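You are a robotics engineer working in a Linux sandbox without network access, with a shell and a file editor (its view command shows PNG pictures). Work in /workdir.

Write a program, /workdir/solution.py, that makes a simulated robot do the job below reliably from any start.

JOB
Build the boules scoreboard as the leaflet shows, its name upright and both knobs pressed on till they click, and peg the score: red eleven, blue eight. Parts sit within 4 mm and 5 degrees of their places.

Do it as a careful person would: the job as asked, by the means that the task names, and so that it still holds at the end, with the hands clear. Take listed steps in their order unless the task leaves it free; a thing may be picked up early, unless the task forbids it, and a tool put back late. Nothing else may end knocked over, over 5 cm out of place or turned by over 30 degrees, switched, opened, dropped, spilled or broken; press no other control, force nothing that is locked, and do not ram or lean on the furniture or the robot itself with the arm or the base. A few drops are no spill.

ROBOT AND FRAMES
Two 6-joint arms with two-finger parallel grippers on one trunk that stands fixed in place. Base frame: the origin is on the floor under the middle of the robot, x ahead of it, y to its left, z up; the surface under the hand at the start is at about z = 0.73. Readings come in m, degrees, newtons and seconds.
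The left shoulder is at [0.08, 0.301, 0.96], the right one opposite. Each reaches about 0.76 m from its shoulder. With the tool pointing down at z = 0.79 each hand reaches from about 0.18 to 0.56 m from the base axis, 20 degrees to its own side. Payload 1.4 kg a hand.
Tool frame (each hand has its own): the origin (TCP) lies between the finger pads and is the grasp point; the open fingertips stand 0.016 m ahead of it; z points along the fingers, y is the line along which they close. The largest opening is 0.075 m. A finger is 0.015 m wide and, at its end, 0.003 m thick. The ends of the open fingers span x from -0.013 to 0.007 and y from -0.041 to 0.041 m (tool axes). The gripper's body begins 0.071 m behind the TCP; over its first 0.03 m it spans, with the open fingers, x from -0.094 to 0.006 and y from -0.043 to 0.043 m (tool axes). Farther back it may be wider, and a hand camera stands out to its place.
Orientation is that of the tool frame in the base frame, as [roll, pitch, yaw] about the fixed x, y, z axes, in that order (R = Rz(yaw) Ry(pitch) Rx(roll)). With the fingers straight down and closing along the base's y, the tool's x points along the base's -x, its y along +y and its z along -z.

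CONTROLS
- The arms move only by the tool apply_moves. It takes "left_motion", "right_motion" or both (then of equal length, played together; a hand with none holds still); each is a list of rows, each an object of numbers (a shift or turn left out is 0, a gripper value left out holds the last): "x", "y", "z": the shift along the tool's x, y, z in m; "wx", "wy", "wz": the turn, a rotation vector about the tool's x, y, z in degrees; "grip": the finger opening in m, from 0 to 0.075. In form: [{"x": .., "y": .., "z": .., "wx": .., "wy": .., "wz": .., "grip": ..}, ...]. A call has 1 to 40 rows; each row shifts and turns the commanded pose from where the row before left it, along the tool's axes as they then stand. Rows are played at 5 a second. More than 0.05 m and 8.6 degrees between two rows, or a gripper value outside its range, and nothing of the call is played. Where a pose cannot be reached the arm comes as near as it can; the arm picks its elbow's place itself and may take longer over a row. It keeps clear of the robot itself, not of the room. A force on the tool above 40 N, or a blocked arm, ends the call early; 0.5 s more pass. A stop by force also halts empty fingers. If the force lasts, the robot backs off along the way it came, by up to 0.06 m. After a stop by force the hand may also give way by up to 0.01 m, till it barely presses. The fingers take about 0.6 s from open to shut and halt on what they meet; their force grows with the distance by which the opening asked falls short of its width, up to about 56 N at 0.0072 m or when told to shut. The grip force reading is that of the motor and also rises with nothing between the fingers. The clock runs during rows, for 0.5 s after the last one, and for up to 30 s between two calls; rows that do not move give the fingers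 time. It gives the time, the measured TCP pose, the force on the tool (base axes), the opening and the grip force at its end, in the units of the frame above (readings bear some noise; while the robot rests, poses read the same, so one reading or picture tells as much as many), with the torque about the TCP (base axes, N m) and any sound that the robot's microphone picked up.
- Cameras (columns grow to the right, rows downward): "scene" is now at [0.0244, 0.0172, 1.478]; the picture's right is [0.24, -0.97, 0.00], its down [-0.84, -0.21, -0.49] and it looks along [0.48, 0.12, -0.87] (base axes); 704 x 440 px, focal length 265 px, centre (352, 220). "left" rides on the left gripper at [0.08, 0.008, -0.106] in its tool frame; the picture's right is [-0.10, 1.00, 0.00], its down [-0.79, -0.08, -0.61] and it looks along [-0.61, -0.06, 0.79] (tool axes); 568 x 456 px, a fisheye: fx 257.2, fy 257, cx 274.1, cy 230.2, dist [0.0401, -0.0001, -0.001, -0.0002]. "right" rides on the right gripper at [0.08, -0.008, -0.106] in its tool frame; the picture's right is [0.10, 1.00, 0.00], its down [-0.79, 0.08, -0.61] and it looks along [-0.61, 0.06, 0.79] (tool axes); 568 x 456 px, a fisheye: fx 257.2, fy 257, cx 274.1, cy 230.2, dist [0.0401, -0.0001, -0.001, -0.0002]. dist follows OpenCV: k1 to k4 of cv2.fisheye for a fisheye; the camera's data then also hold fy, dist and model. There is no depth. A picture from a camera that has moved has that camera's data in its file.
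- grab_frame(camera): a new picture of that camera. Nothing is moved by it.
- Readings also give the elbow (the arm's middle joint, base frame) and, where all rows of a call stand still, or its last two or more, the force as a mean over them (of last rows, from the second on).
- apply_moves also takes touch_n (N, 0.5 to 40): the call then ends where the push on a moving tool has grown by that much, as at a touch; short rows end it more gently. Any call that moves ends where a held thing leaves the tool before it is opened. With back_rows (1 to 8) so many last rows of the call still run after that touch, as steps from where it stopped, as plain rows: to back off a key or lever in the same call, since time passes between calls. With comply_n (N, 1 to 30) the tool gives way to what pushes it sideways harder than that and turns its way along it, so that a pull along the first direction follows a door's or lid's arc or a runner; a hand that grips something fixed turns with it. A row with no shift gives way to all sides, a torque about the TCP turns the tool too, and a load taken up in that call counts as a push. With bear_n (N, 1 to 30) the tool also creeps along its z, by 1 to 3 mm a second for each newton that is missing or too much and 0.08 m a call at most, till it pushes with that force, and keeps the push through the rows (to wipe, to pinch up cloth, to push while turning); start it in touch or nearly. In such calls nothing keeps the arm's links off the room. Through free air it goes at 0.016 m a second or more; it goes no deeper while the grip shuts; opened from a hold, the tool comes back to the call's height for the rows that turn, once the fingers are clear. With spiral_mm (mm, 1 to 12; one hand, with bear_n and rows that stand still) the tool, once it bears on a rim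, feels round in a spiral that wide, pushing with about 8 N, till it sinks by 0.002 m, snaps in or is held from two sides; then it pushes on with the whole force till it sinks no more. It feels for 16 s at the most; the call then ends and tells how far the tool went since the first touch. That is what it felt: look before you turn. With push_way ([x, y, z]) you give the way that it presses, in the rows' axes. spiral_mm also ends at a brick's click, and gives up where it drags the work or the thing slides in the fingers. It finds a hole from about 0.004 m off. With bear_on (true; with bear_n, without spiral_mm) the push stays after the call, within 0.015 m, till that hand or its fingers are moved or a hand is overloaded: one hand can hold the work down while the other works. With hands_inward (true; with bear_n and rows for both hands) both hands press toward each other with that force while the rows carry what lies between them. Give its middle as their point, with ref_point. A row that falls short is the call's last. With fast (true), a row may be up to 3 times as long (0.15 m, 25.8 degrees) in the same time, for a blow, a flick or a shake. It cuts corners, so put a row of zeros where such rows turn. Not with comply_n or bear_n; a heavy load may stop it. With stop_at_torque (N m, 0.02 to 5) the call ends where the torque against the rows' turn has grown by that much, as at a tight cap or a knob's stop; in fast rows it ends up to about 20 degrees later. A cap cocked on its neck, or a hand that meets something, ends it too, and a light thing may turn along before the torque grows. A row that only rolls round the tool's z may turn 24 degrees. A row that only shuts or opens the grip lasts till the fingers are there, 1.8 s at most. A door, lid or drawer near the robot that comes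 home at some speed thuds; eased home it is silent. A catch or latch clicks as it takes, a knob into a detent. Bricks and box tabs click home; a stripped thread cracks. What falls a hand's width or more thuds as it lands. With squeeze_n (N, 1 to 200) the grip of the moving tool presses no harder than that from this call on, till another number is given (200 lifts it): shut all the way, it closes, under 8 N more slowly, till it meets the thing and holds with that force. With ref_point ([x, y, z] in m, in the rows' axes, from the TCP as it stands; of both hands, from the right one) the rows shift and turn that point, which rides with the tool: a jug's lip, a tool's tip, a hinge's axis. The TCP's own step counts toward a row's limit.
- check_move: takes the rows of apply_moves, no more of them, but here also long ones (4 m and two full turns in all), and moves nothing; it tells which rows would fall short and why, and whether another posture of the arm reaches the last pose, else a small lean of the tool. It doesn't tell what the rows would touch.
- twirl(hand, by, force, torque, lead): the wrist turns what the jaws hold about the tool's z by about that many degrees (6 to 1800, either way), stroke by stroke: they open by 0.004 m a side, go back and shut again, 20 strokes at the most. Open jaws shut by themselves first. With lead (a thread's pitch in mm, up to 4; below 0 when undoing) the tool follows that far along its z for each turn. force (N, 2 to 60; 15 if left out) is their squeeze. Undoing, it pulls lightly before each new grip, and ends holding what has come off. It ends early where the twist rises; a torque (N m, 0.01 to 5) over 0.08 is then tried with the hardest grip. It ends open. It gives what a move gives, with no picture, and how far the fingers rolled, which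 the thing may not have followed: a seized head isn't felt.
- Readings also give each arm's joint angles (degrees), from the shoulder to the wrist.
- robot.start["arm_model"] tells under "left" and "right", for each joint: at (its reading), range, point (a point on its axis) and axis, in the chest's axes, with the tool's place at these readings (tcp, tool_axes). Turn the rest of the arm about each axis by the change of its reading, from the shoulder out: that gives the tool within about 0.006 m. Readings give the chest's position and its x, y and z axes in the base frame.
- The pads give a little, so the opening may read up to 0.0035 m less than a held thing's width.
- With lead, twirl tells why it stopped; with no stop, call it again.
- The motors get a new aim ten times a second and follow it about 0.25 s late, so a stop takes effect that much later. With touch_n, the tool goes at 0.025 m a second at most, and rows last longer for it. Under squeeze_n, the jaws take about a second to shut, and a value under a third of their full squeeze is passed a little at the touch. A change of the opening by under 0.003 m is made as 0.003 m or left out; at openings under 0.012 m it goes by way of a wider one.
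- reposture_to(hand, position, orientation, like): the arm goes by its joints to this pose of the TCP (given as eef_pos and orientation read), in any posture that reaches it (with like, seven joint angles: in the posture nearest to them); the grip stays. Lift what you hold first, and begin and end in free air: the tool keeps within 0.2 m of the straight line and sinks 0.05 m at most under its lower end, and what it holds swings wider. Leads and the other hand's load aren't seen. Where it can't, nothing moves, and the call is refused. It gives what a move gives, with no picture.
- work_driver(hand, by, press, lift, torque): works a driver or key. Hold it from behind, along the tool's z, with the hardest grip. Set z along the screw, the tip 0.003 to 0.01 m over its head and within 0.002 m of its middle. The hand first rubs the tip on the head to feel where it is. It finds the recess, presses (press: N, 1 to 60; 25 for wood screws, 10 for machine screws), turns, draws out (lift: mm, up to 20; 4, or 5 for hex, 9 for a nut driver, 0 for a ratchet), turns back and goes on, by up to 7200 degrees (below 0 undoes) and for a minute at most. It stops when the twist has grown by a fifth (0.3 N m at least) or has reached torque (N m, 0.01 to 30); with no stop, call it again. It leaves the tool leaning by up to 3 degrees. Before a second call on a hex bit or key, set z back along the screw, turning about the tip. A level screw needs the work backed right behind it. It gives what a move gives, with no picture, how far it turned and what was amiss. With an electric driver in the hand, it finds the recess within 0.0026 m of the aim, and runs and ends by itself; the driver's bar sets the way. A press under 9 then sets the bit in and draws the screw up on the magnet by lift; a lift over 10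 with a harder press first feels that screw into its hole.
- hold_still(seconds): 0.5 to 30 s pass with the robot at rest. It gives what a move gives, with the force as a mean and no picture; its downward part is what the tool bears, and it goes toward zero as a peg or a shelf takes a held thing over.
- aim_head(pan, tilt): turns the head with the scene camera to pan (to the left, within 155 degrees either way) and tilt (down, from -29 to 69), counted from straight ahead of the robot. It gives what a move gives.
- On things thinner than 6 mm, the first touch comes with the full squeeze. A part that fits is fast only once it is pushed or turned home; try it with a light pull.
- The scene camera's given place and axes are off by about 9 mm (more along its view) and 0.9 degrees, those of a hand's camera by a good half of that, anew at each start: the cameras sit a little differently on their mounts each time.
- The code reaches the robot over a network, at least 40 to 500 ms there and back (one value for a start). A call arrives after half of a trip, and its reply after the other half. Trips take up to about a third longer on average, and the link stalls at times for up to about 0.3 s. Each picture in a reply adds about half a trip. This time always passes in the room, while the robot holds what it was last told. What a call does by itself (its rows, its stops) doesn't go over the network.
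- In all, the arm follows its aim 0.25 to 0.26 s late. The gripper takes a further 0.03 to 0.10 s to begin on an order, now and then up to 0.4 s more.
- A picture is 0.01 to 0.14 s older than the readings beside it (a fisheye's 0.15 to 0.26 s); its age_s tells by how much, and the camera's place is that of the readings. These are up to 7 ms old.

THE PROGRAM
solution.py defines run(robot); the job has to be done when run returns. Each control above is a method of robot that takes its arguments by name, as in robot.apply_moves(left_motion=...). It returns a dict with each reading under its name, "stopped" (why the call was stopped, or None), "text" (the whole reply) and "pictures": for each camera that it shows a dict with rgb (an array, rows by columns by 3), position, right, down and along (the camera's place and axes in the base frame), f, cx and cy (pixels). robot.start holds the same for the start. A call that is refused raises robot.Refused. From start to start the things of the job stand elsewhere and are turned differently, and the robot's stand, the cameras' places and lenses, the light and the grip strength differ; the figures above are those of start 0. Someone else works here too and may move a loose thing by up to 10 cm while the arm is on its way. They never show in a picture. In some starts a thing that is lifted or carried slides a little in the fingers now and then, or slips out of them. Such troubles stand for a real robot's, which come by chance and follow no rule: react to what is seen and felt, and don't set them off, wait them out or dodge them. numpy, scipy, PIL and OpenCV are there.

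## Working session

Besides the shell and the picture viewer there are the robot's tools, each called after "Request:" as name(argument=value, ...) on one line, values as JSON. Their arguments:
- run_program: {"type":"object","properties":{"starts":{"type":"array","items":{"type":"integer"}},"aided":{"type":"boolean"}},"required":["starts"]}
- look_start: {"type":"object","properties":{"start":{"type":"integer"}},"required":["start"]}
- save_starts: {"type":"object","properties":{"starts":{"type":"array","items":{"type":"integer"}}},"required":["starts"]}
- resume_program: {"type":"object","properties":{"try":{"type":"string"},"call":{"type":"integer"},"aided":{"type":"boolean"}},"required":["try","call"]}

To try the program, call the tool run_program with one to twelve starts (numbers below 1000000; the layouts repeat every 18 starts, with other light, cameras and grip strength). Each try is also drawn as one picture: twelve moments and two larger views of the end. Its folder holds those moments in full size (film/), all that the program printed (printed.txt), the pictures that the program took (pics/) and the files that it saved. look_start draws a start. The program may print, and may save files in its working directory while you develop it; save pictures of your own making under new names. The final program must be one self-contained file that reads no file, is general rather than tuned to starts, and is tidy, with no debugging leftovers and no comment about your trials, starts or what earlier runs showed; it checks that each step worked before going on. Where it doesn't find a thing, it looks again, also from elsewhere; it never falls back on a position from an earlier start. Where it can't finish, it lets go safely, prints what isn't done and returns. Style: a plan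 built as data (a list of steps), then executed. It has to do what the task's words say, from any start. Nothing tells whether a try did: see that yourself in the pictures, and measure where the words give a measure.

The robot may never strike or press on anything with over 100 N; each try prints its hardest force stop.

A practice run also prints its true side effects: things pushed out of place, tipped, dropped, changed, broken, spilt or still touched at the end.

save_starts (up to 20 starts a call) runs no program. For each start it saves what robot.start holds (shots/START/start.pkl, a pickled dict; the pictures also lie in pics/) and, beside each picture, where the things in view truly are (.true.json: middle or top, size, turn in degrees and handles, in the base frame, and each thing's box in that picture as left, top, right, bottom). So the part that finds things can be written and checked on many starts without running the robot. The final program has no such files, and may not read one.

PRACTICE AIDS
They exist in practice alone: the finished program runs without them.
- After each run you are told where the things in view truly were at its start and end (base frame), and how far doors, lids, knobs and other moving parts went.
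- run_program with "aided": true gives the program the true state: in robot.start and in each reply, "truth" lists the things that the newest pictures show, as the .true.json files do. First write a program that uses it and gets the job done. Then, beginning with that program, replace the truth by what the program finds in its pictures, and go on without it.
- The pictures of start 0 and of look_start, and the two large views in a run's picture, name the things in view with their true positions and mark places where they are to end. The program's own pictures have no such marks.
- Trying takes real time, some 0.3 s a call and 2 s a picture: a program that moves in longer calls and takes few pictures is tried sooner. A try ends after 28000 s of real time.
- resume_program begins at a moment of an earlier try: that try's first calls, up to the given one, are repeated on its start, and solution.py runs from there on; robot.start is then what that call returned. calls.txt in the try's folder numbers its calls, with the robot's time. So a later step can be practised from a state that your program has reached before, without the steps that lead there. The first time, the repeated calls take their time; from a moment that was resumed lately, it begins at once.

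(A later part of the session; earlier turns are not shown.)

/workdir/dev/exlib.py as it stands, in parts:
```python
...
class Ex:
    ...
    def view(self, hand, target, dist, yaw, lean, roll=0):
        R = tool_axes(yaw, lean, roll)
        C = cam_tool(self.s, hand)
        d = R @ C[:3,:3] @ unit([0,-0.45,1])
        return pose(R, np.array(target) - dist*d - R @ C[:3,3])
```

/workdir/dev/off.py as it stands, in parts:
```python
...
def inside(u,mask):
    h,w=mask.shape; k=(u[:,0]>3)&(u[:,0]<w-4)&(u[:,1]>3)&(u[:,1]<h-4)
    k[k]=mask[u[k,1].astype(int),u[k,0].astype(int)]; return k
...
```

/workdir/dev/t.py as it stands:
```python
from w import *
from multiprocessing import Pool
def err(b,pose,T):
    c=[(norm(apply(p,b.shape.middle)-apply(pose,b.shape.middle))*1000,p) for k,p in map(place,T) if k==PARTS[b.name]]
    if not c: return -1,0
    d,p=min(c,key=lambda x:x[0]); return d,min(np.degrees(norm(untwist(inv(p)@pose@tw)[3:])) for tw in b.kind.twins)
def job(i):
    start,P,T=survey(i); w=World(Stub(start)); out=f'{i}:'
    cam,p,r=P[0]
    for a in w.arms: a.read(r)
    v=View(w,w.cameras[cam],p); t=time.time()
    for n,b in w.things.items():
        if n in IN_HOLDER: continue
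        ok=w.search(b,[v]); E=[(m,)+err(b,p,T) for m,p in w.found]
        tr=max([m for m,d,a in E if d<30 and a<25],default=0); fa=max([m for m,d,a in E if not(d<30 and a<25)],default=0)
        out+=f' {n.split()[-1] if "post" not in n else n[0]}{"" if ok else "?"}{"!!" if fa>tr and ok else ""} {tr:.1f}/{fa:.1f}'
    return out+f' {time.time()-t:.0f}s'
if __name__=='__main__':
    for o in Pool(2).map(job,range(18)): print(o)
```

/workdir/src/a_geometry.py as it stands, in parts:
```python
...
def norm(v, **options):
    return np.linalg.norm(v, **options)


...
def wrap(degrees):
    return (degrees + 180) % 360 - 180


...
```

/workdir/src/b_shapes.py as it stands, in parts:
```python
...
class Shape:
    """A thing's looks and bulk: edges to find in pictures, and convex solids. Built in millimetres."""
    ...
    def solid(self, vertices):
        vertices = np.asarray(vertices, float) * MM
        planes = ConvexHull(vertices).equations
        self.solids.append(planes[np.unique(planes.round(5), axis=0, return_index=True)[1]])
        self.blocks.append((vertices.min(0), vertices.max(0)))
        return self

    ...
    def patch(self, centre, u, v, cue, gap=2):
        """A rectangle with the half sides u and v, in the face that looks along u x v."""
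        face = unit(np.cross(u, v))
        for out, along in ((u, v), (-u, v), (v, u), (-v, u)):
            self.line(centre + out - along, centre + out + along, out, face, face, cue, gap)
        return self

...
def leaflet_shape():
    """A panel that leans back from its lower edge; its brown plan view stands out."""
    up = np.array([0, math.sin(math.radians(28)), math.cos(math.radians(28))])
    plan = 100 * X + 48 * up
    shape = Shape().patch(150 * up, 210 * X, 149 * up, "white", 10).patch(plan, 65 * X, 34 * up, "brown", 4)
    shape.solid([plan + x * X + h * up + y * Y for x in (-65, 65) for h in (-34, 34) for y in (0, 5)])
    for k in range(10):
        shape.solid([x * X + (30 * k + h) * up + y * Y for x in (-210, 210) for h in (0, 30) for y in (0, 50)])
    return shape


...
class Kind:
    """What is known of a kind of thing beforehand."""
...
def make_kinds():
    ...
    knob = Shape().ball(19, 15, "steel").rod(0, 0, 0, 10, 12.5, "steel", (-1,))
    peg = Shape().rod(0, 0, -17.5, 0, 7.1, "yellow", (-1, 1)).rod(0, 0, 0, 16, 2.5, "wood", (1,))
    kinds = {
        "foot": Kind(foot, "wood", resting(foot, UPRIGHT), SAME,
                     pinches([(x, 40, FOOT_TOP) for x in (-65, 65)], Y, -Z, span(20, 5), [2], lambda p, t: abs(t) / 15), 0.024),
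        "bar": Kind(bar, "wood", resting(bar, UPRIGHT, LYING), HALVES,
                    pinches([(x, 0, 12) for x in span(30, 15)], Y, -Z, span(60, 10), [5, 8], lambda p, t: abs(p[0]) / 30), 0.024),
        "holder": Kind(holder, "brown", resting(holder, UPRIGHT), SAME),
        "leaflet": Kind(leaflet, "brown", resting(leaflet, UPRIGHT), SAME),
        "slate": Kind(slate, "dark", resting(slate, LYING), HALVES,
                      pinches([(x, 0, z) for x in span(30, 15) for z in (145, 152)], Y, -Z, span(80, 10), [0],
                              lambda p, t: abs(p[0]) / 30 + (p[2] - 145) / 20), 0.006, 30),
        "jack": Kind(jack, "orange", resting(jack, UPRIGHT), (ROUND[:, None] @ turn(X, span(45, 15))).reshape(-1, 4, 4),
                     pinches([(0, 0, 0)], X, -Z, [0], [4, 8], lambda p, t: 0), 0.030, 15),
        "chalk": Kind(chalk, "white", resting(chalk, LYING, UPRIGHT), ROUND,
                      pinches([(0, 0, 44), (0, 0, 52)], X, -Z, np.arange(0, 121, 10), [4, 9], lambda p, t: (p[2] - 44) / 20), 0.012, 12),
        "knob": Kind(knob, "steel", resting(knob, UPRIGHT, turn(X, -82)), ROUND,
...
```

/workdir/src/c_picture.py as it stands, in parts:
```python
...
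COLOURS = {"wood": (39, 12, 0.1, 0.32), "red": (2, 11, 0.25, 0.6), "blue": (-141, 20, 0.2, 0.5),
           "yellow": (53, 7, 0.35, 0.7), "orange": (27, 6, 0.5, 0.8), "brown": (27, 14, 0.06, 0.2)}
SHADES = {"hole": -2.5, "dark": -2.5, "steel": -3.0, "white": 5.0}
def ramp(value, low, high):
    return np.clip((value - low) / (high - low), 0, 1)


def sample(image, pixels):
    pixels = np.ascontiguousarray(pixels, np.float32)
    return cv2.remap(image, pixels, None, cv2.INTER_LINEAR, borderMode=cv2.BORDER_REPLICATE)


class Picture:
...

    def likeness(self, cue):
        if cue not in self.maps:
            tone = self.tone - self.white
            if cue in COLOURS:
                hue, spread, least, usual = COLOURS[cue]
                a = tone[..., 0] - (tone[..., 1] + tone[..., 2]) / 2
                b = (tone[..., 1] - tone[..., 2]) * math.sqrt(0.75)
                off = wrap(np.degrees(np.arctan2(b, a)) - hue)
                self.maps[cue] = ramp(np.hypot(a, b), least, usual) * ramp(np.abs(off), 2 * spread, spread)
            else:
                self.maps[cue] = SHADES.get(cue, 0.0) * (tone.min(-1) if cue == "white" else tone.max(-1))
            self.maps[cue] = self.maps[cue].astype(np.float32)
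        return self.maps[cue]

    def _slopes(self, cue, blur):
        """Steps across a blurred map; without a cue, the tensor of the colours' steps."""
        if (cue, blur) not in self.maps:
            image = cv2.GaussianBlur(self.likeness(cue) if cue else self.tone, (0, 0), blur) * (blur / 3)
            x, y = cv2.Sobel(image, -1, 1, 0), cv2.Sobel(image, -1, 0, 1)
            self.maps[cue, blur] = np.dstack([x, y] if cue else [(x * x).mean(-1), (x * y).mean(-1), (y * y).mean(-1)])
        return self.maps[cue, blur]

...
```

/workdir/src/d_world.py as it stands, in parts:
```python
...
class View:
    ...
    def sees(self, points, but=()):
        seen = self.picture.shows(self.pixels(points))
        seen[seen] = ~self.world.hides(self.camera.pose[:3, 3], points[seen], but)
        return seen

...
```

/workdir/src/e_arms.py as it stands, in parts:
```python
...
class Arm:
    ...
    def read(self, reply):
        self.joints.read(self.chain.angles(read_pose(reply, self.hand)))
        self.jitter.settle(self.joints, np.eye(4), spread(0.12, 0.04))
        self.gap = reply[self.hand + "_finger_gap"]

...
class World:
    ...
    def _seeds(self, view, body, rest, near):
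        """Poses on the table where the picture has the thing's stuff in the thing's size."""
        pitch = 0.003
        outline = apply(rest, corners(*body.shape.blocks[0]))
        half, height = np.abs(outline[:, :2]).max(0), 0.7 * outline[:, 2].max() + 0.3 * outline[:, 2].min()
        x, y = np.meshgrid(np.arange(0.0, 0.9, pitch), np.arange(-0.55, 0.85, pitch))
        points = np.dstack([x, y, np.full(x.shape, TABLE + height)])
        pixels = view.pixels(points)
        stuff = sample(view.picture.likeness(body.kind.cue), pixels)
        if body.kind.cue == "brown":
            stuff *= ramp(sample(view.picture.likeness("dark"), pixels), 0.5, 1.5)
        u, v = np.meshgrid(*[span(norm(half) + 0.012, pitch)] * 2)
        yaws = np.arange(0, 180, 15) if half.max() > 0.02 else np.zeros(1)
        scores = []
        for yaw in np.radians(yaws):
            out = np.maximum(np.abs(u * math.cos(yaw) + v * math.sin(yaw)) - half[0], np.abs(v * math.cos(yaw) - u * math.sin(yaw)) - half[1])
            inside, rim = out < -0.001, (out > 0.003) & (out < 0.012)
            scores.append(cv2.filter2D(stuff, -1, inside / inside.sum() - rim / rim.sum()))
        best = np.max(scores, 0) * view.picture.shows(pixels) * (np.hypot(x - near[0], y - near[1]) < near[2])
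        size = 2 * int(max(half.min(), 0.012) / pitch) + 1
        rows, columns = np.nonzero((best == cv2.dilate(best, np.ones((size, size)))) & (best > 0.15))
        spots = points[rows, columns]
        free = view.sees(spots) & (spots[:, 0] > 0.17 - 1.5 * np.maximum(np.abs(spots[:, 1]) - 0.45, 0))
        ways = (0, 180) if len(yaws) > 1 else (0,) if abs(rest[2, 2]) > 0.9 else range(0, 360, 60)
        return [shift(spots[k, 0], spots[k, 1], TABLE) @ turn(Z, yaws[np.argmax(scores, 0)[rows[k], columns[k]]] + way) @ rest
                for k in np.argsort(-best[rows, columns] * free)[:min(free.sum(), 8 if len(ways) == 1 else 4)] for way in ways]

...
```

View /workdir/pics/a.png

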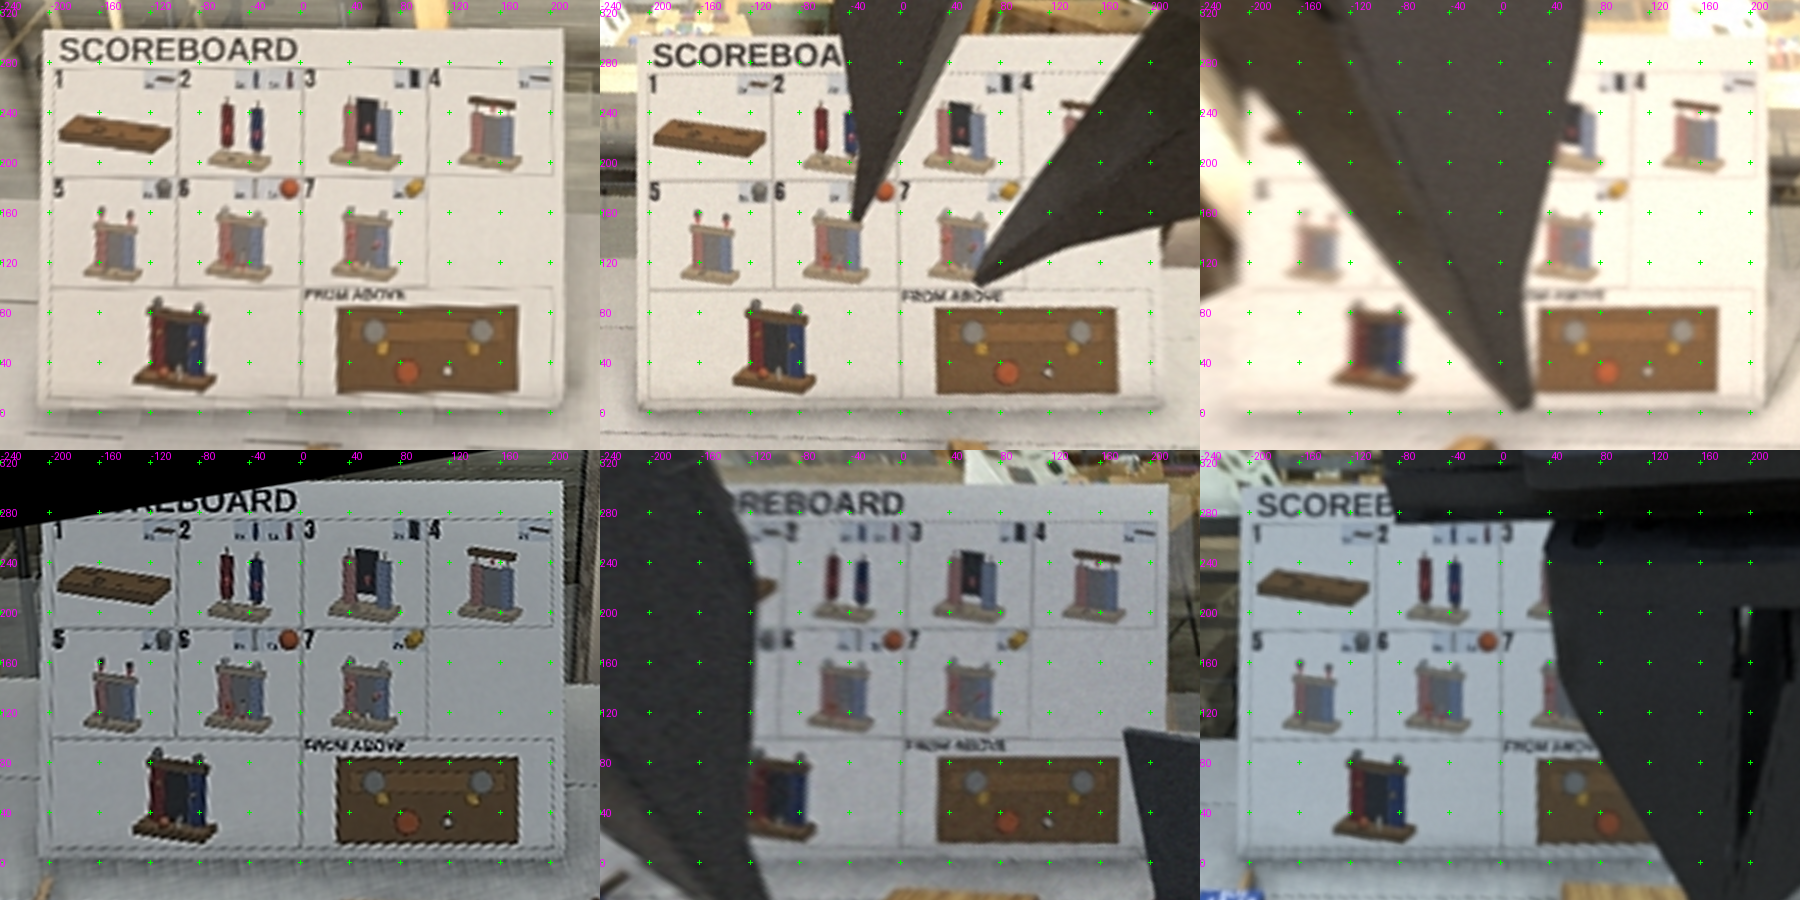

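```bash
cd /workdir/src; python - <<'EOF'
s=open('b_shapes.py').read()
s=s.replace('''    plan = 100 * X + 48 * up
    shape = Shape().patch(150 * up, 210 * X, 149 * up, "white", 10).patch(plan, 65 * X, 34 * up, "brown", 4)
    shape.solid([plan + x * X + h * up + y * Y for x in (-65, 65) for h in (-34, 34) for y in (0, 5)])
    for k in range(10):
        shape.solid([x * X + (30 * k + h) * up + y * Y for x in (-210, 210) for h in (0, 30) for y in (0, 50)])
''','''    plan = 101.5 * X + 50 * up
    shape = Shape().patch(153 * up, 210 * X, 149 * up, "white", 12).patch(plan, 72.5 * X, 34 * up, "wood", 4)
    shape.solid([plan + x * X + h * up + y * Y for x in (-72.5, 72.5) for h in (-34, 34) for y in (0, 5)])
    for k in range(8):
        shape.solid([x * X + (37.7 * k + h) * up + y * Y for x in (-210, 210) for h in (0, 37.7) for y in (0, 195 - 18 * k)])
''').replace('Kind(leaflet, "brown"','Kind(leaflet, "wood"')
s=s.replace('''        shape.solid([x * X + (37.7 * k + h) * up + y * Y for x in (-210, 210) for h in (0, 37.7) for y in (0, 195 - 18 * k)])
''','''        shape.solid([x * X + (37.7 * k + h) * up + y * Y for x in (-210, 210) for h in (0, 37.7) for y in (0, 170 - 22 * k)])
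''')
open('b_shapes.py','w').write(s)
s=open('c_picture.py').read()
a=s.index('    def likeness'); b=s.index('    def _slopes')
s=s[:a]+'''    def likeness(self, cue):
        if cue not in self.maps:
            tone = self.tone - self.white
            a, b = tone[..., 0] - (tone[..., 1] + tone[..., 2]) / 2, (tone[..., 1] - tone[..., 2]) * math.sqrt(0.75)
            if cue in COLOURS:
                hue, spread, least, usual = COLOURS[cue]
                off = wrap(np.degrees(np.arctan2(b, a)) - hue)
                like = ramp(np.hypot(a, b), least, usual) * ramp(np.abs(off), 2 * spread, spread)
            elif cue == "plain":
                like = ramp(np.hypot(a, b), 0.25, 0.12) * ramp(tone.max(-1), -1.3, -0.9)
            else:
                like = SHADES[cue] * (tone.min(-1) if cue == "white" else tone.max(-1))
            self.maps[cue] = like.astype(np.float32)
        return self.maps[cue]

'''+s[b:]
open('c_picture.py','w').write(s)
s=open('e_arms.py').read()
s=s.replace('''        stuff = sample(view.picture.likeness(body.kind.cue), pixels)
        if body.kind.cue == "brown":
            stuff *= ramp(sample(view.picture.likeness("dark"), pixels), 0.5, 1.5)
''','''        stuff, plain, dark = (sample(view.picture.likeness(cue), pixels) for cue in (body.kind.cue, "plain", "dark"))
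        if body.kind.cue in SHADES:
            disc = cv2.getStructuringElement(cv2.MORPH_ELLIPSE, (2 * int(half.min() / pitch) + 11,) * 2)
            stuff = np.minimum(cv2.morphologyEx(stuff, cv2.MORPH_TOPHAT, disc), 1) * np.maximum(plain, 0.5)
        elif body.kind.cue == "brown":
            stuff *= ramp(dark, 0.5, 1.5)
''')
s=s.replace('''            scores.append(cv2.filter2D(stuff, -1, inside / inside.sum() - rim / rim.sum()))
''','''            scores.append(cv2.filter2D(stuff, -1, inside / inside.sum() - rim / rim.sum()) * cv2.filter2D(plain + 0.5, -1, rim / rim.sum()))
''')
s=s.replace('''        free = view.sees(spots) & (spots[:, 0] > 0.17 - 1.5 * np.maximum(np.abs(spots[:, 1]) - 0.45, 0))
''','''        reach = np.min([norm(spots[:, :2] - arm.chain.base[:2], axis=1) for arm in self.arms], 0)
        free = view.sees(spots) & (reach < 0.7 + 0.15 * (not body.kind.grips)) & ((spots[:, 0] > 0.17) | (np.abs(spots[:, 1]) > 0.45))
''')
open('e_arms.py','w').write(s)
EOF
cd ../dev; time python t.py
```

```text
0: foot 7.7/4.6 r 2.8/0.4 b 3.3/1.5 holder 11.7/6.6 bar 6.0/0.0 leaflet 5.9/0.0 knob 1.4/0.3 knob 0.6/0.2 peg 1.2/0.5 peg 0.8/0.2 5s
1: foot 7.2/4.1 r 3.3/0.7 b 4.4/1.8 holder 12.9/-3.0 bar 6.5/0.5 leaflet 5.8/0.0 knob 2.2/-0.2 knob 1.6/-0.2 peg 1.4/0.8 peg 1.3/0.9 5s
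2: foot 7.1/3.6 r 3.9/1.6 b 5.6/2.5 holder 14.2/-2.6 bar 6.0/0.0 leaflet 4.6/0.0 knob 1.6/0.0 knob 0.8/0.0 peg 1.6/0.8 peg 1.0/0.6 5s
3: foot 6.0/2.9 r 5.0/0.9 b 5.2/1.6 holder 11.6/-2.1 bar 6.3/2.7 leaflet 5.7/0.0 knob 2.1/-0.2 knob 2.0/-0.2 peg 2.1/0.8 peg!! 0.5/0.6 5s
4: foot 7.5/4.3 r 3.7/1.0 b 4.3/1.4 holder 14.1/-2.7 bar 5.9/-0.8 leaflet 4.4/0.0 knob 2.1/-0.1 knob 2.0/-0.1 peg 1.1/0.6 peg 1.0/0.5 5s
5: foot 7.8/4.3 r? 0.0/0.0 b? 0.0/0.0 holder 14.9/-2.9 bar 6.9/0.4 leaflet? 0.0/0.0 knob 2.9/0.4 knob 2.6/0.4 peg 1.9/1.0 peg? -0.1/-0.4 5s
6: foot 7.6/4.3 r 7.0/1.6 b 7.1/1.3 holder 12.6/-3.8 bar 6.9/-0.8 leaflet 5.5/0.0 knob 2.0/0.0 knob 0.8/0.0 peg 0.9/0.6 peg 0.8/-0.3 5s
7: foot 5.4/2.5 r 4.1/0.7 b 4.2/1.6 holder 12.0/-1.9 bar 6.2/0.7 leaflet 4.6/0.0 knob 1.9/0.0 knob 1.6/0.0 peg 1.6/0.7 peg 1.5/0.3 5s
8: foot 4.1/1.1 r 5.2/0.6 b 6.3/2.0 holder 11.5/-2.6 bar 7.2/-0.7 leaflet 4.7/0.0 knob? -0.0/-0.2 knob? -0.0/-0.2 peg 1.3/0.5 peg? 0.0/0.0 5s
9: foot 6.9/3.5 r 5.4/-0.9 b 7.5/1.5 holder 12.9/-3.2 bar 6.5/0.0 leaflet 5.4/0.0 knob 2.2/0.0 knob 2.0/0.0 peg 1.8/0.7 peg 1.6/0.3 5s
10: foot 7.6/4.0 r 5.4/-0.3 b 6.3/1.6 holder 15.9/-3.1 bar 6.4/0.0 leaflet 5.8/0.0 knob 2.5/0.0 knob 2.1/0.0 peg 2.0/1.0 peg 1.8/0.6 5s
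11: foot 6.3/3.5 r 2.5/0.2 b 3.8/1.3 holder 10.7/-2.9 bar 5.6/0.3 leaflet 5.5/0.0 knob? 0.5/0.0 knob? 0.5/0.0 peg 1.1/0.3 peg? 0.0/0.0 4s
12: foot 5.4/2.0 r 5.0/0.8 b 5.9/1.8 holder 15.9/-2.3 bar 7.3/5.0 leaflet? 0.0/0.0 knob 2.5/0.8 knob 2.1/0.8 peg 2.1/0.6 peg 1.3/0.0 6s
13: foot 7.8/4.8 r 4.0/1.2 b 3.6/1.5 holder 14.9/-2.1 bar 5.9/0.0 leaflet 3.9/0.0 knob 2.8/0.3 knob 1.5/0.3 peg 1.8/0.8 peg 1.5/0.8 5s
14: foot 6.1/3.2 r 2.5/0.8 b 3.7/2.0 holder 15.0/-1.9 bar 5.9/2.2 leaflet 5.6/0.0 knob 1.8/-0.2 knob 1.2/-0.2 peg 1.9/1.0 peg 1.6/0.9 5s
15: foot 6.7/3.1 r 5.1/0.8 b 6.6/2.0 holder 16.1/-2.1 bar 7.2/0.0 leaflet 5.1/0.0 knob 2.0/0.3 knob? 0.0/0.3 peg 1.3/0.5 peg? 0.2/-0.3 5s
16: foot 5.8/3.2 r 5.1/1.9 b 5.6/1.6 holder 17.0/-2.3 bar 3.8/0.0 leaflet 8.7/0.0 knob 2.6/0.0 knob 1.7/0.0 peg 1.9/1.0 peg 1.6/1.0 5s
17: foot 7.7/4.4 r 3.9/1.0 b 4.1/1.5 holder 12.5/-2.4 bar 5.9/2.8 leaflet 4.7/0.0 knob 1.8/0.2 knob 1.3/0.2 peg 1.3/0.5 peg 1.2/0.5 5s
real	0m47.795s
user	1m25.987s
sys	0m1.433s
```

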